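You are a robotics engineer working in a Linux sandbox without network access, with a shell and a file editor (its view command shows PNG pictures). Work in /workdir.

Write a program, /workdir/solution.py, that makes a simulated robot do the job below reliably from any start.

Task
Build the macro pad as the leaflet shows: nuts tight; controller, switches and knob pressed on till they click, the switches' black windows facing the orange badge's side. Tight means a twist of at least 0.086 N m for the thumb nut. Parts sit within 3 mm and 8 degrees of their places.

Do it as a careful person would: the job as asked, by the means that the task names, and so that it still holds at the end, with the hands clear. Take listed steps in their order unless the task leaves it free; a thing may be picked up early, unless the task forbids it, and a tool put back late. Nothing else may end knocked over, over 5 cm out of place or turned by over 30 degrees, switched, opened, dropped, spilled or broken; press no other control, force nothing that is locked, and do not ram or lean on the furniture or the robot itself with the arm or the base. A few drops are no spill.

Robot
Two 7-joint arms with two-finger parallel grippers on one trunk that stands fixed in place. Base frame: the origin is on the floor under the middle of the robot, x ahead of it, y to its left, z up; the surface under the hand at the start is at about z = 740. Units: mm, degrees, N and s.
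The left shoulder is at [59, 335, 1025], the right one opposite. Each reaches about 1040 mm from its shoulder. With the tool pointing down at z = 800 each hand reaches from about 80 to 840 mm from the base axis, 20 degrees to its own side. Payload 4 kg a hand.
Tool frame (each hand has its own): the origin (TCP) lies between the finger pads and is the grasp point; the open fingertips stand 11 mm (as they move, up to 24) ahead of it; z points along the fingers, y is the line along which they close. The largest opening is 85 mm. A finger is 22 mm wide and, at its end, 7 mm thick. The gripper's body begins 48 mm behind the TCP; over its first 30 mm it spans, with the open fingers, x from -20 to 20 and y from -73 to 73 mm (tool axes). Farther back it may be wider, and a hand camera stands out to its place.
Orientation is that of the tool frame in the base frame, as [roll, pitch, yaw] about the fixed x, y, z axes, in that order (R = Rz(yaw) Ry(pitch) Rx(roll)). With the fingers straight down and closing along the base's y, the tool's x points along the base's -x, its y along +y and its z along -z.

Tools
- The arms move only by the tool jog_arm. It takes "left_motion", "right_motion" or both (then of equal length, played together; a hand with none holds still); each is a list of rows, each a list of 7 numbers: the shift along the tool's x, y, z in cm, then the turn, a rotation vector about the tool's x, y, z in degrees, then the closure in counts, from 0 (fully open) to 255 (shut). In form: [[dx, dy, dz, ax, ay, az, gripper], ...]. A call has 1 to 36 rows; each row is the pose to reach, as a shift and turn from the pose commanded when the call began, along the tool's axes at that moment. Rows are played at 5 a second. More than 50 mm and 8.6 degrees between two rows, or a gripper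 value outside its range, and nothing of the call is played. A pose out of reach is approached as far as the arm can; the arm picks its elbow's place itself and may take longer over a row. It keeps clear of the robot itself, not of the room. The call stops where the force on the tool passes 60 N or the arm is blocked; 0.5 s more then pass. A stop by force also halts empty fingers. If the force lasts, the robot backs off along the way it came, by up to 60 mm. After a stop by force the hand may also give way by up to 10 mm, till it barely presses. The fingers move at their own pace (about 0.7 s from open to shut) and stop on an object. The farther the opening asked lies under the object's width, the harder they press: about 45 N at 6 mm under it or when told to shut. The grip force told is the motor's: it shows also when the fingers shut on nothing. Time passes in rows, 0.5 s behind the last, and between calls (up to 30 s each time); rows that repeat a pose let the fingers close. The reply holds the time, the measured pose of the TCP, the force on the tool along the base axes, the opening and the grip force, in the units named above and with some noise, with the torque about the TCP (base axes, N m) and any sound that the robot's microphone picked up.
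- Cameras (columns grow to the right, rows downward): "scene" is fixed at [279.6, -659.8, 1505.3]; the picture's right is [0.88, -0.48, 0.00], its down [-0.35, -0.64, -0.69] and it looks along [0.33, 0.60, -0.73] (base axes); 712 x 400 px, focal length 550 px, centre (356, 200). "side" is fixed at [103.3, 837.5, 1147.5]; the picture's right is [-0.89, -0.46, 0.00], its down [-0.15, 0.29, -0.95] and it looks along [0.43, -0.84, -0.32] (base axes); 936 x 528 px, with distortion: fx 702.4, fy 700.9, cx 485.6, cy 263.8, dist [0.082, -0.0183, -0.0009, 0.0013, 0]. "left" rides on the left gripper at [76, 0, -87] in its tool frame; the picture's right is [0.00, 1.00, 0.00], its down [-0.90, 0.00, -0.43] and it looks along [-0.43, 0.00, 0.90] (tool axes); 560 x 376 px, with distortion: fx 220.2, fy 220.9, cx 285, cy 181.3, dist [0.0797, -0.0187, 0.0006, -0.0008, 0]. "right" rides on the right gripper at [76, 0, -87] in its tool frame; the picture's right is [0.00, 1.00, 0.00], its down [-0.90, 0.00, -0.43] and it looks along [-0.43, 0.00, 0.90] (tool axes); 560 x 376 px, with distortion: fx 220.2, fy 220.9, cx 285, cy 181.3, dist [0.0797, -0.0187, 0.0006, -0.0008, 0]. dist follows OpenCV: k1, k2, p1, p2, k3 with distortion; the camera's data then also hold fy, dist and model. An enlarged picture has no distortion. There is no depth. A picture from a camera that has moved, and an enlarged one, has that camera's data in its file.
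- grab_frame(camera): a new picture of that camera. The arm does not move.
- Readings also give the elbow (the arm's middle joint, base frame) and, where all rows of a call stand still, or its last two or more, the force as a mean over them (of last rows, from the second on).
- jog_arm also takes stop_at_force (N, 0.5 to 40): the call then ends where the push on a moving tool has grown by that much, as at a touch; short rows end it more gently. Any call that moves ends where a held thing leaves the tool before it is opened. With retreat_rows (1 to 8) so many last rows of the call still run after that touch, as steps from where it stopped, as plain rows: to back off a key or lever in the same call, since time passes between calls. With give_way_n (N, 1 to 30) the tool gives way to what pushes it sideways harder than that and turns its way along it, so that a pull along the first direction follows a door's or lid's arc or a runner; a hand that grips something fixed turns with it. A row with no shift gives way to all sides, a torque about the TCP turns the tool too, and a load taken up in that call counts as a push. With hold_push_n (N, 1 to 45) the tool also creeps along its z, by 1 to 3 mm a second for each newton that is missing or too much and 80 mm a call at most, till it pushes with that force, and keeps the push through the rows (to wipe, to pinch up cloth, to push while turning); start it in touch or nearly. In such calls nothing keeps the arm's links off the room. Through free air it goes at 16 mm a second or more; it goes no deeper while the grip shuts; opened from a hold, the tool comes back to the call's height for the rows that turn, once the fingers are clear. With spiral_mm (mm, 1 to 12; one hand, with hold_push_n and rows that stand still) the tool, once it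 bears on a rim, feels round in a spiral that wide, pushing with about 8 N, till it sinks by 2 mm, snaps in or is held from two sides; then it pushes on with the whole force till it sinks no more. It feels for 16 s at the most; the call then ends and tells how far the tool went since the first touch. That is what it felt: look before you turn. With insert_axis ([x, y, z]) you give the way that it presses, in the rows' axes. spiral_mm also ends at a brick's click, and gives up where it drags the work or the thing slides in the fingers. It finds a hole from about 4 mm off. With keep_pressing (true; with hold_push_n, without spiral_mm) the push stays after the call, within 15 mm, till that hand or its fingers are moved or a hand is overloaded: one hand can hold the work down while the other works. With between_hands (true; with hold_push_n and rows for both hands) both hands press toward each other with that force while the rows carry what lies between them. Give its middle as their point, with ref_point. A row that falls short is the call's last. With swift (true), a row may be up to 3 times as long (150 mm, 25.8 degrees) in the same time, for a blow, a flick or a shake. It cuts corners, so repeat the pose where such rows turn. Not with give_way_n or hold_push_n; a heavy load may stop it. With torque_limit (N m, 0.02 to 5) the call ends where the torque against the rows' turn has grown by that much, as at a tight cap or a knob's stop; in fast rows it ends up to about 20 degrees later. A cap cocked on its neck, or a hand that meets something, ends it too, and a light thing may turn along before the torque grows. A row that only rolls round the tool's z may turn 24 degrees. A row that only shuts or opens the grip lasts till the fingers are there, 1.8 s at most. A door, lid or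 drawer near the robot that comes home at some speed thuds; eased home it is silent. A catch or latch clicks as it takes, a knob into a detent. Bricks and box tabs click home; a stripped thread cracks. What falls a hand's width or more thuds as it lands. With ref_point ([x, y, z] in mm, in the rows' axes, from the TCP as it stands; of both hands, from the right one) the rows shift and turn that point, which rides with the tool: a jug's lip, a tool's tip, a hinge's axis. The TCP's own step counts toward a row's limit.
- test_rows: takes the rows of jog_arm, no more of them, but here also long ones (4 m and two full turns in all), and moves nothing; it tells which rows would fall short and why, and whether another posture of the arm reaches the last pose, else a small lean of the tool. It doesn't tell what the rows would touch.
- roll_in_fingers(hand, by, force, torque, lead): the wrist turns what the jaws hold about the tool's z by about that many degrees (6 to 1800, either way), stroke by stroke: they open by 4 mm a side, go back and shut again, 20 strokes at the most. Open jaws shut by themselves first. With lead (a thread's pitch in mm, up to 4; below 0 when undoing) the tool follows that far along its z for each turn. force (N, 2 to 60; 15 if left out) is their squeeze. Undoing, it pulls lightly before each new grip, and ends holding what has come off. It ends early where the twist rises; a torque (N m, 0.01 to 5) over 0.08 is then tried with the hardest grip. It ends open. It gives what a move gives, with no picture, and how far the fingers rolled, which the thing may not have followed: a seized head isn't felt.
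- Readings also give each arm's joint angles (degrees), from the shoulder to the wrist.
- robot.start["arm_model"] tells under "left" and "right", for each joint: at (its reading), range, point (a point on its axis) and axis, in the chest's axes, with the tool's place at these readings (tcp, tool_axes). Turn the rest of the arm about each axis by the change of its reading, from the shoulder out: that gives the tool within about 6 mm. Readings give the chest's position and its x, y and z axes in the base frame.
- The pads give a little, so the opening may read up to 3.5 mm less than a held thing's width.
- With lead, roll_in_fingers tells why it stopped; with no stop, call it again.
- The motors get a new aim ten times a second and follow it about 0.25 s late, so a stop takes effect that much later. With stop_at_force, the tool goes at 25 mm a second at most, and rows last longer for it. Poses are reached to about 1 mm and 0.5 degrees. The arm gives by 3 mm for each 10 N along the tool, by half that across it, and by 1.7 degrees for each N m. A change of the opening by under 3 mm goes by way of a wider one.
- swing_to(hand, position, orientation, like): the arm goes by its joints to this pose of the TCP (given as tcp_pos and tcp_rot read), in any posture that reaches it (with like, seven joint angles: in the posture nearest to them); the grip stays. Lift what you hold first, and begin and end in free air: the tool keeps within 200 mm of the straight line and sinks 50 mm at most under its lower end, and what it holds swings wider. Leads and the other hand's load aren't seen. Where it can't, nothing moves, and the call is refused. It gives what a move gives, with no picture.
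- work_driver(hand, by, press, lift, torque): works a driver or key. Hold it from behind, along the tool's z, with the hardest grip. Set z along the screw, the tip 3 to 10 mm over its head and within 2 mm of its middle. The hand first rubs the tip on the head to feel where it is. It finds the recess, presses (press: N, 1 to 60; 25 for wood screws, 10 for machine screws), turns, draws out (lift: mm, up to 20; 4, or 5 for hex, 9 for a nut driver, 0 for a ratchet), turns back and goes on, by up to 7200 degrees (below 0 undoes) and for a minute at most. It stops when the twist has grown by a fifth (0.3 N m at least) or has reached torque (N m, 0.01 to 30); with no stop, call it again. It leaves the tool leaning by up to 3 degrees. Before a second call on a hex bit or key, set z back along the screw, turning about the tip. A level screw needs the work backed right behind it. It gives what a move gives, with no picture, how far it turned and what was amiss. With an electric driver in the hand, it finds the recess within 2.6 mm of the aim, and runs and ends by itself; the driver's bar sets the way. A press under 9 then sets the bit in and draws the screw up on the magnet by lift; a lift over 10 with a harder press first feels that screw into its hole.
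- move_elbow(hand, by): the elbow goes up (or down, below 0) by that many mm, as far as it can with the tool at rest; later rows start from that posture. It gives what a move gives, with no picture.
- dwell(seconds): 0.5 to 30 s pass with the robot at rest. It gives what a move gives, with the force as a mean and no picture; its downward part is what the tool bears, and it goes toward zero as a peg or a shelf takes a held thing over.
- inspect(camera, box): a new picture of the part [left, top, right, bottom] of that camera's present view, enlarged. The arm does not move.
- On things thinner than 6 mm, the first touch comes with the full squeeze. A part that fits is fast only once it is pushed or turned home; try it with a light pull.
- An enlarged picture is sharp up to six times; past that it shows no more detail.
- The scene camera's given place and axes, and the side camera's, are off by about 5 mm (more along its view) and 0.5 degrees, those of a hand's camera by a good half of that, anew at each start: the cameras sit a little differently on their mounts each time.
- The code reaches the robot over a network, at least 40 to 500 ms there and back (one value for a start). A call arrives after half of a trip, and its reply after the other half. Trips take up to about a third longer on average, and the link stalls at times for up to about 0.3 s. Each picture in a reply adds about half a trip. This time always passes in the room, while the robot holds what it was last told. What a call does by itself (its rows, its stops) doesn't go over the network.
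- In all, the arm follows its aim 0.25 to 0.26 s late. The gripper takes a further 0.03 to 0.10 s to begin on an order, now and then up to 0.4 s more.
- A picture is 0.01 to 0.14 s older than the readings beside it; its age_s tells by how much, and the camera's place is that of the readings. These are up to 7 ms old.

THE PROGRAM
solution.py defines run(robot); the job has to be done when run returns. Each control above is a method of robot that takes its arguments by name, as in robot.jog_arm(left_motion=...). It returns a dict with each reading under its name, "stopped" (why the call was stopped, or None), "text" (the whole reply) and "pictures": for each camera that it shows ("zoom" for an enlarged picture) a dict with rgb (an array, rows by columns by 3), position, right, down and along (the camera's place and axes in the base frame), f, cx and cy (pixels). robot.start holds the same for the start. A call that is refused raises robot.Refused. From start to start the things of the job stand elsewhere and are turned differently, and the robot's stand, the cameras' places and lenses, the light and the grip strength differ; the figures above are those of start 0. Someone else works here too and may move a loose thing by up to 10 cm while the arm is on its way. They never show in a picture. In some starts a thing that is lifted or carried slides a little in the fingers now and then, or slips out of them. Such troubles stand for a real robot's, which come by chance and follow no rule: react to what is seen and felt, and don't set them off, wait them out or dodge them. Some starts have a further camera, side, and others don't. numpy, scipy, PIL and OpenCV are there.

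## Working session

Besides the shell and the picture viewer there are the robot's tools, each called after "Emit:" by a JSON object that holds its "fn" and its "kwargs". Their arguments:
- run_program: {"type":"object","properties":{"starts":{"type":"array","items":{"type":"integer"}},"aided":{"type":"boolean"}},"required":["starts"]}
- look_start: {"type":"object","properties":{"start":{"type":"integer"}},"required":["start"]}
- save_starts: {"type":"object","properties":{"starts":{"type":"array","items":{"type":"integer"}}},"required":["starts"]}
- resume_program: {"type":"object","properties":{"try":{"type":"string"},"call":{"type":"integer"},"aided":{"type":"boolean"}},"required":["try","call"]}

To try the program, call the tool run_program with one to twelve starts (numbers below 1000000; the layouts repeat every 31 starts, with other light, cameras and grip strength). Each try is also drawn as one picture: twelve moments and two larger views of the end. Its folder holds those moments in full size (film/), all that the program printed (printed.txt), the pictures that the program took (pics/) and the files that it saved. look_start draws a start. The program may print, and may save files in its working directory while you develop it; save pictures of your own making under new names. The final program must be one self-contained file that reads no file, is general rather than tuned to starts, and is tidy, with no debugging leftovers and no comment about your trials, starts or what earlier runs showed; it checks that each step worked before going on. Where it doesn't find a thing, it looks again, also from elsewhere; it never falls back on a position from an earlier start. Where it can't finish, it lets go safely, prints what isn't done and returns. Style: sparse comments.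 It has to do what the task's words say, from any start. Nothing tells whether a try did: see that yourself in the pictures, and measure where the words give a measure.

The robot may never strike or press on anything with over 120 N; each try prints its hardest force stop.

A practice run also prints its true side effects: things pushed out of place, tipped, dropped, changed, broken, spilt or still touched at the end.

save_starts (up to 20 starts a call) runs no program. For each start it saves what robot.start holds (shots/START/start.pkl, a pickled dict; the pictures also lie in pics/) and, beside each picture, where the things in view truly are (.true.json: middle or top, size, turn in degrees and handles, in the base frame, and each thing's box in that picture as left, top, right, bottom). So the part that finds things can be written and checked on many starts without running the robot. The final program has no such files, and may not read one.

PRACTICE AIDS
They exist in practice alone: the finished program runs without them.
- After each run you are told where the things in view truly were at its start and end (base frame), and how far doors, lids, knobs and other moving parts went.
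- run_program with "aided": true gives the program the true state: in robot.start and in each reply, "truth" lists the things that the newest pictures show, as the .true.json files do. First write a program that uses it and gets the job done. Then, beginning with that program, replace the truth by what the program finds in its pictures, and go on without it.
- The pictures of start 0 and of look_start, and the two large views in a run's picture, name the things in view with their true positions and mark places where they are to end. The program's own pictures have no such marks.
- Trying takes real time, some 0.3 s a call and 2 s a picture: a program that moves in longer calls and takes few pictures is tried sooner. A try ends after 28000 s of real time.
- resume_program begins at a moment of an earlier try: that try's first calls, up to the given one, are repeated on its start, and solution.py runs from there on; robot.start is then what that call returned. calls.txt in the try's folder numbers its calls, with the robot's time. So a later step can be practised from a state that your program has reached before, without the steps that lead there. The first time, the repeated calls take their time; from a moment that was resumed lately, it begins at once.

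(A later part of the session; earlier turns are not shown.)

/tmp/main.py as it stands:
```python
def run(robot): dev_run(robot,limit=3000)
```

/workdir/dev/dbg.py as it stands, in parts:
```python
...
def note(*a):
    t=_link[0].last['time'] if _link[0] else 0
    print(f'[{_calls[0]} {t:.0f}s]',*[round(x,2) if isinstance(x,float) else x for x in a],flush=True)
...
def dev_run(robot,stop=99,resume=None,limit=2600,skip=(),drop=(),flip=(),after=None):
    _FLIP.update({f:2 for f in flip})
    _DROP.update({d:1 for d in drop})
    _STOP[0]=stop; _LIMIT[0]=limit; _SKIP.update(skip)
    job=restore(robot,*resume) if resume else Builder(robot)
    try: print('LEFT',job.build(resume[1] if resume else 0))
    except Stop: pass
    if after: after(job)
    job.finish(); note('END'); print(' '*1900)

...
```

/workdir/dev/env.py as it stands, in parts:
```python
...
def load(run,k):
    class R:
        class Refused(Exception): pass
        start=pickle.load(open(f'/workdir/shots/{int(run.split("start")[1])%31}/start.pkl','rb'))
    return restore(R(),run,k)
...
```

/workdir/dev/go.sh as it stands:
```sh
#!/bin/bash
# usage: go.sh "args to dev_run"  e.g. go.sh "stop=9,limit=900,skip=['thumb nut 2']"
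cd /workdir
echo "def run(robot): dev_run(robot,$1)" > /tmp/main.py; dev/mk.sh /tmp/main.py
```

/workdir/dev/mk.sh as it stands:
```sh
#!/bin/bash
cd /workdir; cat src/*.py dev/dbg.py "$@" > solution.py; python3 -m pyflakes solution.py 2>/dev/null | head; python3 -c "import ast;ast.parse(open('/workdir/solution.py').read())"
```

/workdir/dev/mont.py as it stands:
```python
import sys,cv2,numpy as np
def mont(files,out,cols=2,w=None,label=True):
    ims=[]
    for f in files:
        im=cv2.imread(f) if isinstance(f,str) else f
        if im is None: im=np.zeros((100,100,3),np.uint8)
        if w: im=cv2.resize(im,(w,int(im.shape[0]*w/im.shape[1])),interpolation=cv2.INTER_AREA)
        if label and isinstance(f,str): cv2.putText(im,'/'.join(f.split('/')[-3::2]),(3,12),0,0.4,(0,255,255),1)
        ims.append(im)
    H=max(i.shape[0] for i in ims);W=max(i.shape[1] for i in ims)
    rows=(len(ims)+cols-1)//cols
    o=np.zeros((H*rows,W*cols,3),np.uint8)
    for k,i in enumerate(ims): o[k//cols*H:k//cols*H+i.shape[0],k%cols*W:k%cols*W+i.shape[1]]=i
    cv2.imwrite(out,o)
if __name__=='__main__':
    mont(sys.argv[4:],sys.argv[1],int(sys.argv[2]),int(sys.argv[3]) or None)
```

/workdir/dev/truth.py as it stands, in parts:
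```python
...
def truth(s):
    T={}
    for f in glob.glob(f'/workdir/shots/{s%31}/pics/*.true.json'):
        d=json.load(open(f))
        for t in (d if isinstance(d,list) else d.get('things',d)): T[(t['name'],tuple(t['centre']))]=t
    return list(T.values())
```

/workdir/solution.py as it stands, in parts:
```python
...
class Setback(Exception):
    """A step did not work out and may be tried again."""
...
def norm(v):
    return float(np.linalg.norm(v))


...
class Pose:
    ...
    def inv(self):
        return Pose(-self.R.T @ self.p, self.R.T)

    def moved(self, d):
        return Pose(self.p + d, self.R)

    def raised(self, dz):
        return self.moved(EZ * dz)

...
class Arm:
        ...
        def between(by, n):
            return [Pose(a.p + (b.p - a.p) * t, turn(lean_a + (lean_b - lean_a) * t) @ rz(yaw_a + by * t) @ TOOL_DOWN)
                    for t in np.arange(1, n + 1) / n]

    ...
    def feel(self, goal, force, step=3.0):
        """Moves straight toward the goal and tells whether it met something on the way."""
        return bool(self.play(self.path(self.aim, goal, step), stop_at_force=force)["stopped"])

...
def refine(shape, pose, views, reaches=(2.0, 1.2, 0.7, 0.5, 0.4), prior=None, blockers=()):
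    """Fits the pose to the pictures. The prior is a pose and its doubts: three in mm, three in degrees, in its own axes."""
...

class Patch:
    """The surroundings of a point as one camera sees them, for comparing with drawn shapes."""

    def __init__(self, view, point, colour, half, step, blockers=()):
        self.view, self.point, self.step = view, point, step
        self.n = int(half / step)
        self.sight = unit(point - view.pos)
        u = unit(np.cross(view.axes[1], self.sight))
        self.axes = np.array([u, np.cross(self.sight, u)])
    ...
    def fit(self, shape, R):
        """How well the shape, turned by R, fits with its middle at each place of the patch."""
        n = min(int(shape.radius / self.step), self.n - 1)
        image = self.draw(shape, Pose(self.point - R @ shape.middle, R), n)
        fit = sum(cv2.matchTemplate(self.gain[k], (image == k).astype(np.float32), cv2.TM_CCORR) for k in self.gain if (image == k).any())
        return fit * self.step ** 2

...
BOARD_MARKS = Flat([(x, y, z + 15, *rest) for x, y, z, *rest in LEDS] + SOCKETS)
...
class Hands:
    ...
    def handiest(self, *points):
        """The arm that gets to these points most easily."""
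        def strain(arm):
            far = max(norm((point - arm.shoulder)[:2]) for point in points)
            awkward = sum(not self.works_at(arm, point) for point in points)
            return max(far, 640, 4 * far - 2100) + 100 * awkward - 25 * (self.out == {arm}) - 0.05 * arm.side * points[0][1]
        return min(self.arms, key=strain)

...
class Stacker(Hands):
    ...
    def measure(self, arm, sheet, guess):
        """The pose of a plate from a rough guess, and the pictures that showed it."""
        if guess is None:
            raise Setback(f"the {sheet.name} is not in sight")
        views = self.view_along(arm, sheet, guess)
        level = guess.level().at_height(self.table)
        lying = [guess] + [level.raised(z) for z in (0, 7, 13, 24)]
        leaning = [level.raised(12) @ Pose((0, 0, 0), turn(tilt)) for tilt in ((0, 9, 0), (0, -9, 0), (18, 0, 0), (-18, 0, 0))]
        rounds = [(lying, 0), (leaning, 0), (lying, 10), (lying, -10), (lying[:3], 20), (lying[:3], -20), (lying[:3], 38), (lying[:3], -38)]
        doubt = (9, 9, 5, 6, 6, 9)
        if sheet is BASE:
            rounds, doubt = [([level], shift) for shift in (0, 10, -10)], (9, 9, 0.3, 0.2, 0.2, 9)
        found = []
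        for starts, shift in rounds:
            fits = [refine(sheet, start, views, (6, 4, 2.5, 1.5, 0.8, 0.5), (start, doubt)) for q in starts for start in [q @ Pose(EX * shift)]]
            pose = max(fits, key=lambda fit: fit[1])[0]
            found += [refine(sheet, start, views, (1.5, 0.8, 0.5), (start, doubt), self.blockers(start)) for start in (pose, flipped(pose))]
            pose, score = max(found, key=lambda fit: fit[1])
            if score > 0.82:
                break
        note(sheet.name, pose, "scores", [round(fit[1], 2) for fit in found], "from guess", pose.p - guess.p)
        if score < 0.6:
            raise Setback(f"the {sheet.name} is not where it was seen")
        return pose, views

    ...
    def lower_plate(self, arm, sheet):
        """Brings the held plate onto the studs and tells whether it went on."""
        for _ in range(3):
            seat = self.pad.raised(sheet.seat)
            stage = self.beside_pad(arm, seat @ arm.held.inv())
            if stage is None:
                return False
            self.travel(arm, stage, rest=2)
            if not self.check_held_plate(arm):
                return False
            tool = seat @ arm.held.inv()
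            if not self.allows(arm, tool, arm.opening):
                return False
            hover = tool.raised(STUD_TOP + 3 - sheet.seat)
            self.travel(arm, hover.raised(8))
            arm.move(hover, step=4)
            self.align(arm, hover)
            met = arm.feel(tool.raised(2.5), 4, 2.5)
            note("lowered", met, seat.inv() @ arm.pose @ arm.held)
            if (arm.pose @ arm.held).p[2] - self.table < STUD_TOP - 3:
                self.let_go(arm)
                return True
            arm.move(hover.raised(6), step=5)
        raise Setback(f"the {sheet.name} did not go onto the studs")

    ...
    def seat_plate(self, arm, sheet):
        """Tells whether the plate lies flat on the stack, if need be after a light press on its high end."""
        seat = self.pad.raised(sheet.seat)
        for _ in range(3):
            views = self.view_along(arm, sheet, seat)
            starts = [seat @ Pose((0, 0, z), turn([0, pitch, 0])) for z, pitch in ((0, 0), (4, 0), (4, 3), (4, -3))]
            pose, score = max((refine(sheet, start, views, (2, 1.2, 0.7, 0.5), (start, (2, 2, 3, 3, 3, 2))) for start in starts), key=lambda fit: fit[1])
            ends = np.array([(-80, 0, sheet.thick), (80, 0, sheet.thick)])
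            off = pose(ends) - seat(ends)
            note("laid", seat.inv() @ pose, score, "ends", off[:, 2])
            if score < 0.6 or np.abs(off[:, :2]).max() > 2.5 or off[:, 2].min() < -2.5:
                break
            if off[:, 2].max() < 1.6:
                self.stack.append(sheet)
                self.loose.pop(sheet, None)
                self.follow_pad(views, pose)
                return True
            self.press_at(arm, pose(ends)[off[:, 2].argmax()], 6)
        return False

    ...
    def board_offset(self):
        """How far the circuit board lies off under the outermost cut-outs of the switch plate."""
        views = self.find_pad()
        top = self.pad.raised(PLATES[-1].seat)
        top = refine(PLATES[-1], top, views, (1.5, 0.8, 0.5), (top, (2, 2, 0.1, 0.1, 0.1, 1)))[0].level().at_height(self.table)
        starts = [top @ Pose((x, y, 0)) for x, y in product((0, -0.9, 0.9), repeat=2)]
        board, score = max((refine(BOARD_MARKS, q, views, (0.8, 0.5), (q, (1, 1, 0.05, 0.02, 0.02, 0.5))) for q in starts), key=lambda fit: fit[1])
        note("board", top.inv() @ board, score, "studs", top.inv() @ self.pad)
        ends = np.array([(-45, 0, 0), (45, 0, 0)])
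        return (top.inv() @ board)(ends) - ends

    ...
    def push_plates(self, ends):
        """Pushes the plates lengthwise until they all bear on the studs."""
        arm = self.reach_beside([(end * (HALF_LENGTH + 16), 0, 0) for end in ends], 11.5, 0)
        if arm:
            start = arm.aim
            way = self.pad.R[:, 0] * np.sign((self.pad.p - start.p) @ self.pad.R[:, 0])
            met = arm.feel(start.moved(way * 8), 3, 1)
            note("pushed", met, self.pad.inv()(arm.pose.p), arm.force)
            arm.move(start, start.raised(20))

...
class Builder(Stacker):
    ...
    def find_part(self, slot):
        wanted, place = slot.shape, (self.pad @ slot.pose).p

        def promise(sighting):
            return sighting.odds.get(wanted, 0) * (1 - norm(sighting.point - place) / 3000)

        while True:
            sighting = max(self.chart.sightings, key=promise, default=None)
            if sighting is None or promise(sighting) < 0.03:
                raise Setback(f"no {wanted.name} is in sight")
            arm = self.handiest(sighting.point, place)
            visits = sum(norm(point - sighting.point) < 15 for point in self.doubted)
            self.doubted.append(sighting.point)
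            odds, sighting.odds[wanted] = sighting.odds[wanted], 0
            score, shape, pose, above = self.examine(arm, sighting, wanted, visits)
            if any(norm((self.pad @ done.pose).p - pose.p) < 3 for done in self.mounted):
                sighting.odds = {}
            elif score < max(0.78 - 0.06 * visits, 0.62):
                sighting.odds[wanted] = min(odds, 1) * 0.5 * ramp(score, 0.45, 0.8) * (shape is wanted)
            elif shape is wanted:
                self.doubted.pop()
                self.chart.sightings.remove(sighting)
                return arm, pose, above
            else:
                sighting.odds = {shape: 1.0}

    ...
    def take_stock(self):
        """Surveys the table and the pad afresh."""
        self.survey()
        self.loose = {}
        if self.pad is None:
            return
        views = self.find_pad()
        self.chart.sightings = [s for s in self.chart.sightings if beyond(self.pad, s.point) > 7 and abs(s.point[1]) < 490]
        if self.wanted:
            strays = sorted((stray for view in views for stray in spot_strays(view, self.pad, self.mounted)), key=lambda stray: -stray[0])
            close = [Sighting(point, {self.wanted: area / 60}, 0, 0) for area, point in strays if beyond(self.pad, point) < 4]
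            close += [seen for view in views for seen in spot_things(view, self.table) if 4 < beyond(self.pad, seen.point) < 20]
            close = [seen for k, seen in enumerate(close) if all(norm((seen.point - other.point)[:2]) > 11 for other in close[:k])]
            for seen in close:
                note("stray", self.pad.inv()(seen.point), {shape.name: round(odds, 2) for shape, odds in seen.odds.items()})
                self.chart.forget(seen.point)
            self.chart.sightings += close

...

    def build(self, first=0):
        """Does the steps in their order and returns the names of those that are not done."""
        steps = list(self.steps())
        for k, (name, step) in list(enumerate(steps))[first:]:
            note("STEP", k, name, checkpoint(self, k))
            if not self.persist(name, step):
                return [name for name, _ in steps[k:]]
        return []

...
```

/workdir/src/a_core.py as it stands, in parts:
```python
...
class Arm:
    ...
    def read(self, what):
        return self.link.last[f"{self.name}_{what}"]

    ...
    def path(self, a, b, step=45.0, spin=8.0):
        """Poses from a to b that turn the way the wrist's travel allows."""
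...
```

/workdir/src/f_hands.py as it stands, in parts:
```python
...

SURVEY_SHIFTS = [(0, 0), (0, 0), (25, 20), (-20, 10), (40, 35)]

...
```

```bash
cd /workdir && cat src/e_grips.py; python3 -m pyflakes --version; python3 --version
```

```text
# ---------------------------------------------------------------- ways to take hold

# A final grip is one from which the part can be mounted; point is the part's own point between the fingers.
# In a grounded one the fingertips rest on the table.
Grip = namedtuple("Grip", "cost tool point width final grounded", defaults=[False])
LEANS = np.arange(-52, 39, 3)
UPWARD = np.array([tool_down(0, lean)[2] for lean in LEANS])
FINGER_ENDS = np.array([(-10.5, 0, 23.5), (10.5, 0, 23.5)])
SPARE_OPENING = 8.5


def finger_points(opening):
    tip = tip_ahead(opening)
    return np.array([(x, s * (opening / 2 + y), tip - back) for back in (0, 6, 14) for y in (1, 4, 7.5)
                     for x in (-11, -5.5, 0, 5.5, 11) for s in (-1, 1)])


def body_points(opening):
    return np.vstack([box(19, opening / 2 + 31, (tip_ahead(opening) - 42, -55)), box(37, 37, (-85,)), box((70, 99), 15, (-85,)),
                      box((-58, -40), 30, (-85, -130)), box((60, 85), 45, (-145, -175)), drum((55, -190), (65, -300), sides=8)])


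def reach_down(R, point, width, floor):
    """The tool's pose with its fingertips at the point, held back to clear the floor, and by how much."""
    lowest = point[2] - 11 * abs(R[2, 0]) - (width / 2 + 7) * abs(R[2, 1])
    back = max(floor - lowest, 0) / max(-R[2, 2], 0.2)
    return Pose(point - R[:, 2] * (tip_ahead(width) + back), R), back


def release_costs(shape, held):
    """For each of the tool's leans, how bad it is to let the held part go there: by its tilt and by its drop."""
    tilts = np.degrees(np.arccos(np.clip(UPWARD @ held.R[:, 2], -1, 1)))
    drops = (UPWARD @ held(shape.corners).T).min(1) - (UPWARD @ FINGER_ENDS.T).min(1)
    return np.interp(tilts, *shape.hold.tumble) + 3 * np.maximum(drops, 0) + 0.02 * np.abs(LEANS)


def final_grips(shape, pose, floor):
    hold = shape.hold
    for way in range(0, 360, 15 if shape.round else 180) if pose.tilt < 42 else ():
        tool, back = reach_down(pose.R @ tool_down(hold.closing + way), pose(hold.tips), hold.width, floor + 0.5)
        if back < 0.8:
            yield Grip(0.0, tool, vec(*hold.tips), hold.width, True)


def moving_grips(shape, pose, floor):
    """Grips across a level axis, about which the part can be turned upright."""
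    hold, up = shape.hold, pose.R[:, 2]
    if not shape.round:
        axes = zip(pose.R.T, hold.spans)
    elif 12 < pose.tilt < 168:
        axes = [(unit(np.cross(up, EZ)), hold.width)]
    else:
        axes = [(rz(yaw)[0], hold.width) for yaw in range(0, 180, 30)]
    for (axis, width), sign, pitch, roll in product(axes, (1, -1), (-52, -42, -30, -20, -12, 0, 12, 20, 30, 38), (0, 9, -9, 18, -18)):
        y = sign * axis
        z = unit(y * y[2] - EZ)
        R = np.c_[np.cross(y, z), y, z] @ turn([roll, -pitch, 0])
        for bite, aside in product((2.5, -1.0) if pose.tilt < 12 else (2.5,), (0, 6, -6)):
            tool, back = reach_down(R, pose(hold.waist) + R @ vec(aside, 0, bite), width, floor + 1)
            if back < bite + 2.5 and abs(R[2, 1]) < 0.55:
                cost = 30 + 0.4 * abs(roll) + 0.04 * abs(pitch) + back - bite + 1.5 * abs(aside)
                yield Grip(cost + release_costs(shape, tool.inv() @ pose).min(), tool, vec(*hold.waist), width, False)


def rough_grips(shape, pose, floor):
    """Grips at any turn and lean, to get a part out of a tight place."""
    corners, middle = pose(shape.corners), pose(shape.middle)
    for yaw, pitch, roll in product(range(0, 360, 15), (0, 15, -15, 28, -28, 38, -42), (0, 12, -12, 24, -24)):
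        R = tool_down(yaw) @ turn([roll, -pitch, 0])
        low, high = np.sort(corners @ R[:, 1])[[0, -1]]
        for aside in (0, 6, -6):
            tool, back = reach_down(R, middle + R @ vec(aside, (low + high) / 2 - middle @ R[:, 1], 4), high - low, floor + 1)
            if back < 7.5:
                cost = 60 + 2 * (high - low) + abs(aside) + 0.2 * abs(pitch) + 0.6 * abs(roll) + 2 * back
                yield Grip(cost, tool, shape.middle, high - low, False)


def sheet_grips(sheet, pose, floor):
    """The fingertips are rounded: they hold an edge only if it comes well up their pads."""
    for (tips, closing, width, top), way, pitch, roll in product(sheet.handles, (0, 180), (0, 6, -6, 12, -12, 18, -18, 25, -25), (0, 4, -4, 8, -8)):
        R = pose.R @ tool_down(closing + way) @ turn([roll, pitch, 0])
        deeper = width / 2 * abs(math.sin(math.radians(roll)))
        tool, back = reach_down(R, pose(tips) + R[:, 2] * deeper, width, floor)
        bite = top - tips[2] - back
        if bite + 11 * abs(math.tan(math.radians(pitch))) > 3:
            cost = abs(tips[0]) * (0.012 * sheet.thick + 0.06) + 0.25 * abs(pitch) + 1.5 * abs(roll) + 8 * max(3.4 - bite, 0)
            yield Grip(cost + 30, tool, tips, width, False, back > 0)
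            if sheet is not BASE and not closing and not roll and abs(pitch) < 7 and abs(tips[0]) < 50:
                yield Grip(cost, tool, tips, width, True, back > 0)
    for way, x in product((0, 180), (0, 9, -9)) if sheet.thick < 4 and pose.p[2] < floor + 5 else ():
        R, point = pose.R @ tool_down(way, LEANS[0]), vec(x, 0, 0)
        tool = Pose(pose(point).clip((-np.inf, -np.inf, floor)) - R @ vec(-11, 0, tip_ahead(2 * HALF_WIDTH)), R)
        yield from (Grip(cost + abs(x), tool, point, 2 * HALF_WIDTH, final, True) for cost, final in ((12, True), (42, False)))


def squeezed(held, point, is_round):
    """A part's pose in the tool once the fingers have centred it and turned it flat to their pads."""
    if is_round:
        axis = unit(EY - held.R[:, 2] * held.R[1, 2])
    else:
        k = np.abs(held.R[1]).argmax()
        axis = held.R[:, k] * np.sign(held.R[1, k])
    R = swing(axis, EY) @ held.R
    return Pose(held(point) * vec(1, 0, 1) - R @ point, R)
Python 3.13.15
python3.13: No module named pyflakes
```

```bash
cd /workdir && cat dev/truth.py; cat > /tmp/a.py <<'E'
import sys; sys.path.insert(0,'/workdir/dev')
from truth import truth
import numpy as np
for s in range(16):
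    T=truth(s)
    P=np.array([t['centre'] for t in T if t['name'] in('thumb nut','pad switch','plug-in controller')])
    print(s,P.min(0),P.max(0),[(t['name'],t['centre'][:2],t['yaw']) for t in T if t['name']=='steel base'],set(t['name'] for t in T)-{'thumb nut','pad switch','plug-in controller','steel base','bottom frame','pad circuit board','spacer frame','switch plate'})
E
python3 /tmp/a.py
cat > /tmp/a.py <<'E'
exec(open('/workdir/dev/env.py').read())
import glob
for f in sorted(glob.glob('/workdir/runs/0[23]*_start*/chart_3.pkl'))[-22:]:
    run=f.split('/')[-2]
    try: job=load(run,3)
    except Exception as e: print(run,e); continue
    print(run,[(s.point.round()[:2].astype(int).tolist(),{k.name[0]:round(float(o),2) for k,o in s.odds.items() if o>.12}) for s in job.chart.sightings if abs(s.point[1])>=490])
E
python3 /tmp/a.py
```

```text
import json,glob,numpy as np
def truth(s):
    T={}
    for f in glob.glob(f'/workdir/shots/{s%31}/pics/*.true.json'):
        d=json.load(open(f))
        for t in (d if isinstance(d,list) else d.get('things',d)): T[(t['name'],tuple(t['centre']))]=t
    return list(T.values())
0 [ 344. -357.  745.] [706. 101. 755.] [('steel base', [543.0, 10.0], -90.0)] set()
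1 [ 480. -300.  745.] [728. 159. 752.] [('steel base', [540.0, 87.0], -178.0)] set()
2 [ 351. -189.  745.] [701.  46. 751.] [('steel base', [469.0, 110.0], 180.0)] set()
3 [ 408. -258.  745.] [745. 164. 750.] [('steel base', [648.0, 78.0], -177.0)] set()
4 [ 358. -344.  745.] [715. 159. 755.] [('steel base', [490.0, 148.0], 1.0)] set()
5 [ 416. -329.  745.] [809. 128. 753.] [('steel base', [437.0, 33.0], 161.0)] set()
6 [ 367. -330.  745.] [746.  89. 748.] [('steel base', [425.0, 126.0], -86.0)] set()
7 [ 356. -247.  745.] [717. 120. 755.] [('steel base', [694.0, 30.0], 61.0)] set()
8 [ 409. -291.  745.] [786. 118. 755.] [('steel base', [467.0, 23.0], 179.0)] set()
9 [ 466. -372.  745.] [806. 136. 749.] [('steel base', [479.0, -60.0], 152.0)] set()
10 [ 431. -282.  745.] [762. 115. 751.] [('steel base', [507.0, 39.0], -132.0)] set()
11 [ 377. -418.  745.] [741.  17. 752.] [('steel base', [514.0, -103.0], 14.0)] set()
12 [ 378. -316.  745.] [763.  84. 751.] [('steel base', [467.0, 68.0], -1.0)] set()
13 [ 422. -401.  745.] [850.  22. 751.] [('steel base', [723.0, -8.0], 117.0)] set()
14 [ 442. -191.  745.] [756. 262. 751.] [('steel base', [403.0, 146.0], -176.0)] set()
15 [ 378. -356.  745.] [750.  84. 755.] [('steel base', [543.0, -2.0], -85.0)] set()
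028_start5 [([444, -493], {'y': 0.23, 'g': 0.23}), ([604, -534], {'y': 0.31})]
028_start9 []
029_start0 [([461, -524], {'y': 0.23, 'g': 0.23})]
029_start6 [([462, -525], {'y': 0.23, 'g': 0.23})]
029_start8 [([557, -520], {'y': 0.22, 'g': 0.23}), ([604, -533], {'y': 0.25}), ([533, -519], {'y': 0.14, 'g': 0.23}), ([585, -533], {'y': 0.25})]
029_start9 []
030_start11 []
030_start3 []
030_start7 [([476, -526], {'y': 0.23, 'g': 0.23})]
030_start9 []
031_start3 [([560, -518], {'y': 0.16, 'g': 0.23})]
031_start38 [([615, -500], {'t': 0.14}), ([476, -528], {'y': 0.23, 'g': 0.23})]
031_start7 [([476, -527], {'y': 0.23, 'g': 0.23})]
031_start9 []
032_start0 [([462, -525], {'y': 0.23, 'g': 0.23})]
032_start14 [([542, -498], {}), ([572, -501], {}), ([522, -497], {}), ([483, -515], {'y': 0.46}), ([502, -497], {}), ([561, -514], {'y': 0.19}), ([483, -547], {'t': 0.14, 'y': 0.76}), ([499, -516], {'y': 0.22})]
032_start4 [([578, -519], {'y': 0.2, 'g': 0.23}), ([490, -536], {'y': 0.58})]
032_start7 [([476, -526], {'y': 0.23, 'g': 0.23})]
033_start14 [([522, -497], {}), ([542, -497], {}), ([561, -498], {}), ([483, -515], {'y': 0.45}), ([502, -497], {}), ([483, -547], {'t': 0.14, 'y': 0.74}), ([498, -517], {'y': 0.23})]
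033_start15 [([462, -524], {'y': 0.23, 'g': 0.23})]
033_start6 [([461, -525], {'y': 0.23, 'g': 0.23})]
033_start8 [([605, -533], {'y': 0.25}), ([540, -519], {'y': 0.17, 'g': 0.23}), ([585, -534], {'y': 0.26})]
```

```bash
cd /workdir && cat > /tmp/e.py <<'E'
import sys; sys.path.insert(0,'/workdir/dev'); from ed import *
between('g_job','''        def promise(sighting):''','''            self.doubted.append(sighting.point)''','''        def visits_to(sighting):
            return sum(norm(point - sighting.point) < 15 for point in self.doubted)

        def promise(sighting):
            tries = visits_to(sighting) + sum(norm(tool.p - sighting.point) < 35 for tool in self.missed)
            return sighting.odds[wanted] * (1 - norm(sighting.point - place) / 3000) * 0.85 ** tries

        while True:
            sighting = max((s for s in self.chart.sightings if s.odds.get(wanted, 0) > 0.035), key=promise, default=None)
            if sighting is None:
                raise Setback(f"no {wanted.name} is in sight")
            arm, visits = self.handiest(sighting.point, place), visits_to(sighting)
''')
rep('g_job','''            met = arm.feel(tool.raised(2.5), 4, 2.5)
            note("lowered", met, ''','''            arm.feel(tool.raised(2.5), 4, 2.5)
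            note("lowered", ''')
rep('g_job','''            met = arm.feel(start.moved(way * 8), 3, 1)
            note("pushed", met, ''','''            arm.feel(start.moved(way * 8), 3, 1)
            note("pushed", ''')
rep('g_job','''        board, score = max((refine(BOARD_MARKS, q, views, (0.8, 0.5), (q, (1, 1, 0.05, 0.02, 0.02, 0.5))) for q in starts), key=lambda fit: fit[1])
        note("board", top.inv() @ board, score, ''','''        board = best_fit(refine(BOARD_MARKS, q, views, (0.8, 0.5), (q, (1, 1, 0.05, 0.02, 0.02, 0.5))) for q in starts)[0]
        note("board", top.inv() @ board, ''')
rep('b_fit','''class Patch:''','''def best_fit(fits):
    return max(fits, key=lambda fit: fit[1])


class Patch:''')
rep('g_job','max(fits, key=lambda fit: fit[1])','best_fit(fits)',2)
rep('g_job','max(found, key=lambda fit: fit[1])','best_fit(found)')
rep('g_job','''max((refine(sheet, start, views, (2, 1.2, 0.7, 0.5), (start, (2, 2, 3, 3, 3, 2))) for start in starts), key=lambda fit: fit[1])''','''best_fit(refine(sheet, start, views, (2, 1.2, 0.7, 0.5), (start, (2, 2, 3, 3, 3, 2))) for start in starts)''')
rep('g_job','def build(self, first=0):','def build(self):')
rep('g_job','in list(enumerate(steps))[first:]:','in enumerate(steps):')
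rep('g_job','abs(s.point[1]) < 490]','abs(s.point[1]) < WORKPLACE]')
rep('f_hands','''SURVEY_SHIFTS =''','''WORKPLACE = 490.0
SURVEY_SHIFTS =''')
E
python3 /tmp/e.py; sed -i "s/job.build(resume\[1\] if resume else 0)/job.build()/" dev/dbg.py; grep -n "build(" dev/mock.py
cat > dev/final.py <<'E'
import glob,ast,re,sys,collections
src=''.join(open(f).read() for f in sorted(glob.glob('/workdir/src/*.py')))
text=''.join(l for l in src.splitlines(True) if not l.lstrip().startswith('note('))
tree=ast.parse(text)
dest=sys.argv[1] if len(sys.argv)>1 else '/workdir/solution.py'
open(dest,'w').write(text)
for f in ast.walk(tree):
    if isinstance(f,ast.FunctionDef):
        st={n.id for n in ast.walk(f) if isinstance(n,ast.Name) and isinstance(n.ctx,ast.Store)}|{a.arg for a in f.args.args}
        ld={n.id for n in ast.walk(f) if isinstance(n,ast.Name) and isinstance(n.ctx,ast.Load)}
        if st-ld-{'_'}: print('unused local',f.name,st-ld-{'_'})
words=collections.Counter(re.findall(r'\w+',text))
names={n.name for n in ast.walk(tree) if isinstance(n,(ast.FunctionDef,ast.ClassDef))}|{n.id for s in tree.body if isinstance(s,ast.Assign) for t in s.targets for n in ast.walk(t) if isinstance(n,ast.Name)}|{a.name for s in tree.body if isinstance(s,ast.ImportFrom) for a in s.names}
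used={n.id for n in ast.walk(tree) if isinstance(n,ast.Name) and isinstance(n.ctx,ast.Load)}|{n.attr for n in ast.walk(tree) if isinstance(n,ast.Attribute) and isinstance(n.ctx,ast.Load)}
print('unused',[n for n in names-used if not n.startswith('__')], 'attrs',{n.attr for n in ast.walk(tree) if isinstance(n,ast.Attribute) and isinstance(n.ctx,ast.Store)}-used)
import builtins
allst={n.id for n in ast.walk(tree) if isinstance(n,ast.Name) and isinstance(n.ctx,ast.Store)}|{n.arg for n in ast.walk(tree) if isinstance(n,ast.arg)}
print('undefined',{n.id for n in ast.walk(tree) if isinstance(n,ast.Name)}-allst-names-set(dir(builtins))-{'math','cv2','np'})
L=[len(l) for l in text.splitlines()]
print(len(L),'lines; over 130:',sum(l>130 for l in L),'over 140:',sum(l>140 for l in L),'max',max(L))
E
python3 dev/final.py /tmp/final.py; awk 'length>140 {print FILENAME": "FNR": "$0}' src/*.py | grep -v 'note('
```

```text
unused local effort {'self'}
unused local let_go {'self'}
unused local check_held {'self'}
unused ['run'] attrs set()
undefined {'trouble', 'refusal'}
2253 lines; over 130: 45 over 140: 12 max 159
src/c_parts.py: 69:     *[(box(half, span, (7.8, 7.84)), BRIGHT) for half, span in ((2.4, (1.6, 6.4)), (2.8, (-6.3, 0.8)), (4.8, (-9.1, -6.8)), (4, (-11.6, -9.1)))])
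src/c_parts.py: 74: SLOTS = [Slot(f"thumb nut {k + 1}", NUT, Pose((*STUDS[n], DECK)), Flat(spots([STUDS[n]], STUD_TOP, 1.08))) for k, n in enumerate((0, 3, 1, 2))]
src/c_parts.py: 77: SLOTS += [Slot(f"yellow switch {k + 1}", YELLOW, Pose((*key, DECK)), None) for k, key in enumerate(key for key in KEYS if key not in GREEN_KEYS)]
src/d_chart.py: 54:             if not 30 < count * pixel ** 2 < 1100 or max(wide, high) * pixel > 52 or view.margin(np.array([[left, top], [left + wide, top + high]])).min() < 3:
src/d_chart.py: 70:                 fill = 0.75 * ramp(area[shape.colour], 5, 130) + 0.25 * ramp(area["dark"], 20, 160) * (colour == "dark" or area[shape.colour] > 5)
src/e_grips.py: 82:     for (tips, closing, width, top), way, pitch, roll in product(sheet.handles, (0, 180), (0, 6, -6, 12, -12, 18, -18, 25, -25), (0, 4, -4, 8, -8)):
src/f_hands.py: 183:                 misses = sum(ramp(-norm(tool.p - grip.tool.p), -28, -6) for tool in self.missed if abs(tool.R[:, 1] @ grip.tool.R[:, 1]) > 0.95)
src/g_job.py: 44:             fits = [refine(sheet, start, views, (6, 4, 2.5, 1.5, 0.8, 0.5), (start, doubt)) for q in starts for start in [q @ Pose(EX * shift)]]
src/g_job.py: 173:         return self.cheapest(arm, [(self.effort(arm, q) - min(self.chart.room[self.chart.cell(q.p)], 40) / 20, q) for q in options], arm.opening)
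src/g_job.py: 178:         end = min((1, -1), key=lambda end: norm(guess(EX * 92 * end) - camera.pos) + 1000 * (camera.margin(camera.project(guess(EX * 92 * end))) < 8))
src/g_job.py: 298:             tool = self.cheapest(arm, [(self.effort(arm, q), q) for way in (0, 180) for q in [Pose(point, tool_down(self.pad.yaw + way))]], opening)
src/g_job.py: 602:                 return self.effort(arm, tool, grip.tool) if arm.reaches(tool, 3) and arm.reaches(self.over(tool)) and self.stage(arm, R, place) else math.inf
```

```bash
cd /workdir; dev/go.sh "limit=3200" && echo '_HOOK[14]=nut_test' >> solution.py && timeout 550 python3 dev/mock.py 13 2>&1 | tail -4
```

```text
[533 1130s] marks [0. 0. 0.] 1.0
[536 1139s]    SOUND heard: snap
[536 1139s] pressed 8 [-0. -0. -8.] [-0.3  0.1 -1. ]
RESULT 13 time 1146.2000000000035 bad 0
```

Emit:
{"fn": "run_program", "kwargs": {"starts": [32,33,43,44], "aided": true}}

```text
start 32: the program ran to its end; ended at 2229 s after 1107 calls; force stops 0; side effects: none; picture: runs/034_start32/film.png
truly, at the start (base frame, mm): steel base middle [540.0, 87.0, 754.0], turned -178.0 degrees; bottom frame middle [742.0, 326.0, 754.0], turned -85.0 degrees; pad circuit board middle [502.0, 271.0, 750.0], turned -70.0 degrees; spacer frame middle [573.0, 311.0, 754.0], turned -85.0 degrees; switch plate middle [827.0, 334.0, 753.0], turned -85.0 degrees; thumb nut middle [675.0, 159.0, 745.0], turned 46.0 degrees; thumb nut middle [718.0, 79.0, 745.0], turned 64.0 degrees; thumb nut middle [700.0, -15.0, 745.0], turned -107.0 degrees; thumb nut middle [480.0, -238.0, 745.0], turned -132.0 degrees; plug-in controller middle [728.0, 37.0, 746.0], turned -72.0 degrees; pad switch middle [586.0, 21.0, 747.0], turned 39.0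 degrees; pad switch middle [728.0, -300.0, 747.0], turned -5.0 degrees; pad switch middle [681.0, 40.0, 747.0], turned 150.0 degrees; pad switch middle [515.0, 17.0, 747.0], turned 5.0 degrees; pad switch middle [681.0, -213.0, 752.0], turned -111.0 degrees; pad switch middle [632.0, -45.0, 748.0], turned -36.0 degrees
truly, at the end (base frame, mm): steel base middle [540.0, 87.0, 754.0], turned -179.0 degrees; bottom frame middle [541.0, 87.0, 752.0], turned -179.0 degrees; pad circuit board middle [541.0, 88.0, 765.0], turned -179.0 degrees; spacer frame middle [540.0, 88.0, 758.0], turned -179.0 degrees; switch plate middle [541.0, 87.0, 761.0], turned -179.0 degrees; thumb nut middle [622.0, 108.0, 767.0], turned 88.0 degrees; thumb nut middle [623.0, 70.0, 767.0], turned 48.0 degrees; thumb nut middle [458.0, 101.0, 767.0], turned -141.0 degrees; thumb nut middle [459.0, 71.0, 767.0], turned 160.0 degrees; plug-in controller middle [602.0, 82.0, 767.0], turned -179.0 degrees; pad switch middle [579.0, 78.0, 761.0], turned -179.0 degrees; pad switch middle [521.0, 97.0, 761.0], turned -179.0 degrees; pad switch middle [541.0, 78.0, 761.0], turned -179.0 degrees; pad switch middle [560.0, 78.0, 761.0], turned -179.0 degrees; pad switch middle [503.0, 77.0, 761.0], turned -179.0 degrees; pad switch middle [578.0, 97.0, 761.0], turned -179.0 degrees
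 view 256
[1079 2177s] marks [ 0.04 -0.06  0.  ] 0.67
[1083 2185s] pressed 8 [-0.31  0.24  1.47] [-0.3  0.9  1.9]
[1084 2187s]    SOUND heard: snap
[1084 2187s] pressed 16 [-0.31  0.14  0.07] [-4.8  0.9 13.9]
[1086 2190s] STEP 26 final check call 1086
[1092 2197s] pad <[0.16 0.13 0.02] tilt 0.0 yaw 0.1> 0.93
[1092 2197s] check [array([38.18, 10.08, 27.6 ]), array([-34.17,  -9.23,  27.6 ]), array([55.27, -0.07, 27.6 ])] clicks 12
[1096 2206s] pressed with the fingertips 0.1 0
[1100 2213s] pressed with the fingertips 0.2 0
[1104 2219s] pressed with the fingertips 0.5 0
LEFT []
[1107 2229s] END

start 33: the program ran to its end; ended at 1718 s after 835 calls; force stops 0; side effects: none; picture: runs/034_start33/film.png
truly, at the start (base frame, mm): steel base middle [469.0, 110.0, 754.0], turned 180.0 degrees; bottom frame middle [680.0, 304.0, 754.0], turned -80.0 degrees; pad circuit board middle [596.0, 290.0, 762.0], turned -80.0 degrees; spacer frame middle [512.0, 276.0, 754.0], turned -80.0 degrees; switch plate middle [764.0, 318.0, 753.0], turned -80.0 degrees; thumb nut middle [701.0, 40.0, 745.0], turned 22.0 degrees; thumb nut middle [642.0, -103.0, 749.0], turned 138.0 degrees; thumb nut middle [468.0, -37.0, 745.0], turned -40.0 degrees; thumb nut middle [381.0, 15.0, 745.0], turned -11.0 degrees; plug-in controller middle [617.0, 46.0, 746.0], turned 72.0 degrees; pad switch middle [646.0, 5.0, 747.0], turned -147.0 degrees; pad switch middle [351.0, -170.0, 747.0], turned -16.0 degrees; pad switch middle [678.0, -118.0, 751.0], turned 35.0 degrees; pad switch middle [396.0, -166.0, 747.0], turned 76.0 degrees; pad switch middle [450.0, -189.0, 747.0], turned -142.0 degrees; pad switch middle [450.0, -87.0, 747.0], turned 99.0 degrees
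truly, at the end (base frame, mm): steel base middle [467.0, 110.0, 754.0], turned -180.0 degrees; bottom frame middle [467.0, 111.0, 752.0], turned -180.0 degrees; pad circuit board middle [467.0, 110.0, 765.0], turned -180.0 degrees; spacer frame middle [467.0, 111.0, 758.0], turned -180.0 degrees; switch plate middle [467.0, 110.0, 761.0], turned -180.0 degrees; thumb nut middle [549.0, 130.0, 767.0], turned 20.0 degrees; thumb nut middle [385.0, 95.0, 767.0], turned 54.0 degrees; thumb nut middle [549.0, 92.0, 767.0], turned 20.0 degrees; thumb nut middle [385.0, 125.0, 767.0], turned -19.0 degrees; plug-in controller middle [528.0, 104.0, 767.0], turned 180.0 degrees; pad switch middle [486.0, 101.0, 761.0], turned 180.0 degrees; pad switch middle [467.0, 120.0, 761.0], turned -180.0 degrees; pad switch middle [429.0, 120.0, 761.0], turned -180.0 degrees; pad switch middle [448.0, 101.0, 761.0], turned -180.0 degrees; pad switch middle [505.0, 120.0, 761.0], turned -180.0 degrees; pad switch middle [429.0, 101.0, 761.0], turned -180.0 degrees
 0. 7.] crowd 0.0
[817 1688s] took False 0.09 opening 17.6 force 30.0 off [-0.43 -0.29  0.01]
[820 1692s] held [ 0.02 -0.02  0.01] tilt 0.1 score 0.91 agree 0.98 view 194
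[821 1692s] slot knob <[ 0.05 -0.01 -0.  ] tilt 0.0 yaw -0.0> 0.86 view 195
[821 1692s] marks [ 0.04 -0.03  0.  ] 0.71
[824 1700s] pressed 8 [-0.58  0.37  1.3 ] [ 1.  -0.9  0.4]
[825 1702s]    SOUND heard: snap
[825 1702s] pressed 16 [-0.38  0.17  0.2 ] [-1.1 -4.3 15.6]
[827 1705s] STEP 26 final check call 827
[833 1712s] pad <[-0.21 -0.04  0.  ] tilt 0.0 yaw -0.1> 0.94
[833 1712s] check [] clicks 12
LEFT []
[835 1718s] END

start 43: the program ran to its end; ended at 1881 s after 1169 calls; force stops 0; side effects: none; picture: runs/034_start43/film.png
truly, at the start (base frame, mm): steel base middle [467.0, 68.0, 754.0], turned -1.0 degrees; bottom frame middle [681.0, 344.0, 754.0], turned -78.0 degrees; pad circuit board middle [822.0, 424.0, 759.0], turned 24.0 degrees; spacer frame middle [515.0, 307.0, 754.0], turned -78.0 degrees; switch plate middle [764.0, 362.0, 753.0], turned -77.0 degrees; thumb nut middle [700.0, -303.0, 745.0], turned 163.0 degrees; thumb nut middle [761.0, -151.0, 745.0], turned 54.0 degrees; thumb nut middle [763.0, -316.0, 745.0], turned 177.0 degrees; thumb nut middle [378.0, -118.0, 745.0], turned -12.0 degrees; plug-in controller middle [636.0, 84.0, 746.0], turned -154.0 degrees; pad switch middle [605.0, -46.0, 747.0], turned -159.0 degrees; pad switch middle [429.0, -41.0, 747.0], turned 136.0 degrees; pad switch middle [647.0, -137.0, 751.0], turned -170.0 degrees; pad switch middle [599.0, 3.0, 747.0], turned -43.0 degrees; pad switch middle [698.0, -171.0, 751.0], turned -169.0 degrees; pad switch middle [464.0, -160.0, 747.0], turned -41.0 degrees
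truly, at the end (base frame, mm): steel base middle [467.0, 67.0, 754.0], turned -3.0 degrees; bottom frame middle [466.0, 67.0, 752.0], turned -3.0 degrees; pad circuit board middle [466.0, 67.0, 765.0], turned -3.0 degrees; spacer frame middle [466.0, 67.0, 758.0], turned -3.0 degrees; switch plate middle [466.0, 67.0, 761.0], turned -3.0 degrees; thumb nut middle [384.0, 52.0, 767.0], turned -43.0 degrees; thumb nut middle [548.0, 48.0, 767.0], turned 177.0 degrees; thumb nut middle [549.0, 78.0, 767.0], turned 131.0 degrees; thumb nut middle [386.0, 90.0, 767.0], turned 46.0 degrees; plug-in controller middle [405.0, 77.0, 767.0], turned -3.0 degrees; pad switch middle [466.0, 77.0, 761.0], turned -3.0 degrees; pad switch middle [447.0, 77.0, 761.0], turned -3.0 degrees; pad switch middle [485.0, 57.0, 761.0], turned -3.0 degrees; pad switch middle [485.0, 76.0, 761.0], turned -3.0 degrees; pad switch middle [505.0, 75.0, 761.0], turned -3.0 degrees; pad switch middle [427.0, 59.0, 761.0], turned -3.0 degrees
.] crowd 0.0
[1149 1855s] took False 0.29 opening 17.0 force 39.2 off [-0.3  -0.33 -0.49]
[1152 1859s] held [-0.05  0.06  0.03] tilt 1.4 score 0.87 agree 0.98 view 311
[1153 1859s] slot knob <[-0.76  0.24 -0.  ] tilt 0.0 yaw 0.0> 0.93 view 312
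[1153 1859s] marks [-0.03  0.05  0.  ] 0.76
[1158 1866s] pressed 8 [ 0.02 -0.24  1.68] [0.4 0.4 0.4]
[1159 1868s]    SOUND heard: snap
[1159 1868s] pressed 16 [-0.07  0.07  0.48] [-2.3  2.9 16.1]
[1161 1870s] STEP 26 final check call 1161
[1167 1875s] pad <[0.57 0.04 0.05] tilt 0.0 yaw -0.2> 0.89
[1167 1875s] check [] clicks 12
LEFT []
[1169 1881s] END

start 44: the program ran to its end; ended at 21 s after 17 calls; force stops 0; side effects: none; picture: runs/034_start44/film.png
truly, at the start (base frame, mm): steel base middle [723.0, -8.0, 754.0], turned 117.0 degrees; bottom frame middle [713.0, 224.0, 754.0], turned -97.0 degrees; pad circuit board middle [628.0, 235.0, 762.0], turned -97.0 degrees; spacer frame middle [544.0, 246.0, 754.0], turned -97.0 degrees; switch plate middle [797.0, 213.0, 753.0], turned -97.0 degrees; thumb nut middle [422.0, -77.0, 745.0], turned -19.0 degrees; thumb nut middle [515.0, 22.0, 745.0], turned -102.0 degrees; thumb nut middle [519.0, -82.0, 745.0], turned -177.0 degrees; thumb nut middle [683.0, -254.0, 749.0], turned -74.0 degrees; plug-in controller middle [539.0, -25.0, 746.0], turned -78.0 degrees; pad switch middle [850.0, -401.0, 747.0], turned 35.0 degrees; pad switch middle [750.0, -137.0, 747.0], turned 101.0 degrees; pad switch middle [508.0, -208.0, 747.0], turned 138.0 degrees; pad switch middle [750.0, -275.0, 751.0], turned -4.0 degrees; pad switch middle [616.0, -90.0, 747.0], turned -158.0 degrees; pad switch middle [630.0, -303.0, 747.0], turned -84.0 degrees
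truly, at the end (base frame, mm): steel base middle [723.0, -8.0, 754.0], turned 117.0 degrees; bottom frame middle [713.0, 224.0, 754.0], turned -97.0 degrees; pad circuit board middle [628.0, 235.0, 762.0], turned -97.0 degrees; spacer frame middle [544.0, 246.0, 754.0], turned -97.0 degrees; switch plate middle [797.0, 213.0, 753.0], turned -97.0 degrees; thumb nut middle [422.0, -77.0, 745.0], turned -19.0 degrees; thumb nut middle [515.0, 22.0, 745.0], turned -102.0 degrees; thumb nut middle [519.0, -82.0, 745.0], turned -177.0 degrees; thumb nut middle [683.0, -254.0, 749.0], turned -74.0 degrees; plug-in controller middle [539.0, -25.0, 746.0], turned -78.0 degrees; pad switch middle [850.0, -401.0, 747.0], turned 35.0 degrees; pad switch middle [750.0, -137.0, 747.0], turned 101.0 degrees; pad switch middle [508.0, -208.0, 747.0], turned 138.0 degrees; pad switch middle [750.0, -275.0, 751.0], turned -4.0 degrees; pad switch middle [616.0, -90.0, 747.0], turned -158.0 degrees; pad switch middle [630.0, -303.0, 747.0], turned -84.0 degrees
OUBLE jog_arm was refused: the rows must be a list of 1 to 36 entries
LEFT ['survey of the table', 'calibration of the left camera', 'calibration of the right camera', 'steel base', 'bottom frame', 'circuit board', 'spacer frame', 'switch plate', 'squaring of the stack', 'survey of the small parts', 'thumb nut 1', 'thumb nut 2', 'thumb nut 3', 'thumb nut 4', 'controller', 'green switch 1', 'green switch 2', 'yellow switch 1', 'yellow switch 2', 'yellow switch 3', 'yellow switch 4', 'yellow switch 5', 'yellow switch 6', 'yellow switch 7', 'yellow switch 8', 'knob', 'final check']
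[17 21s] END
```

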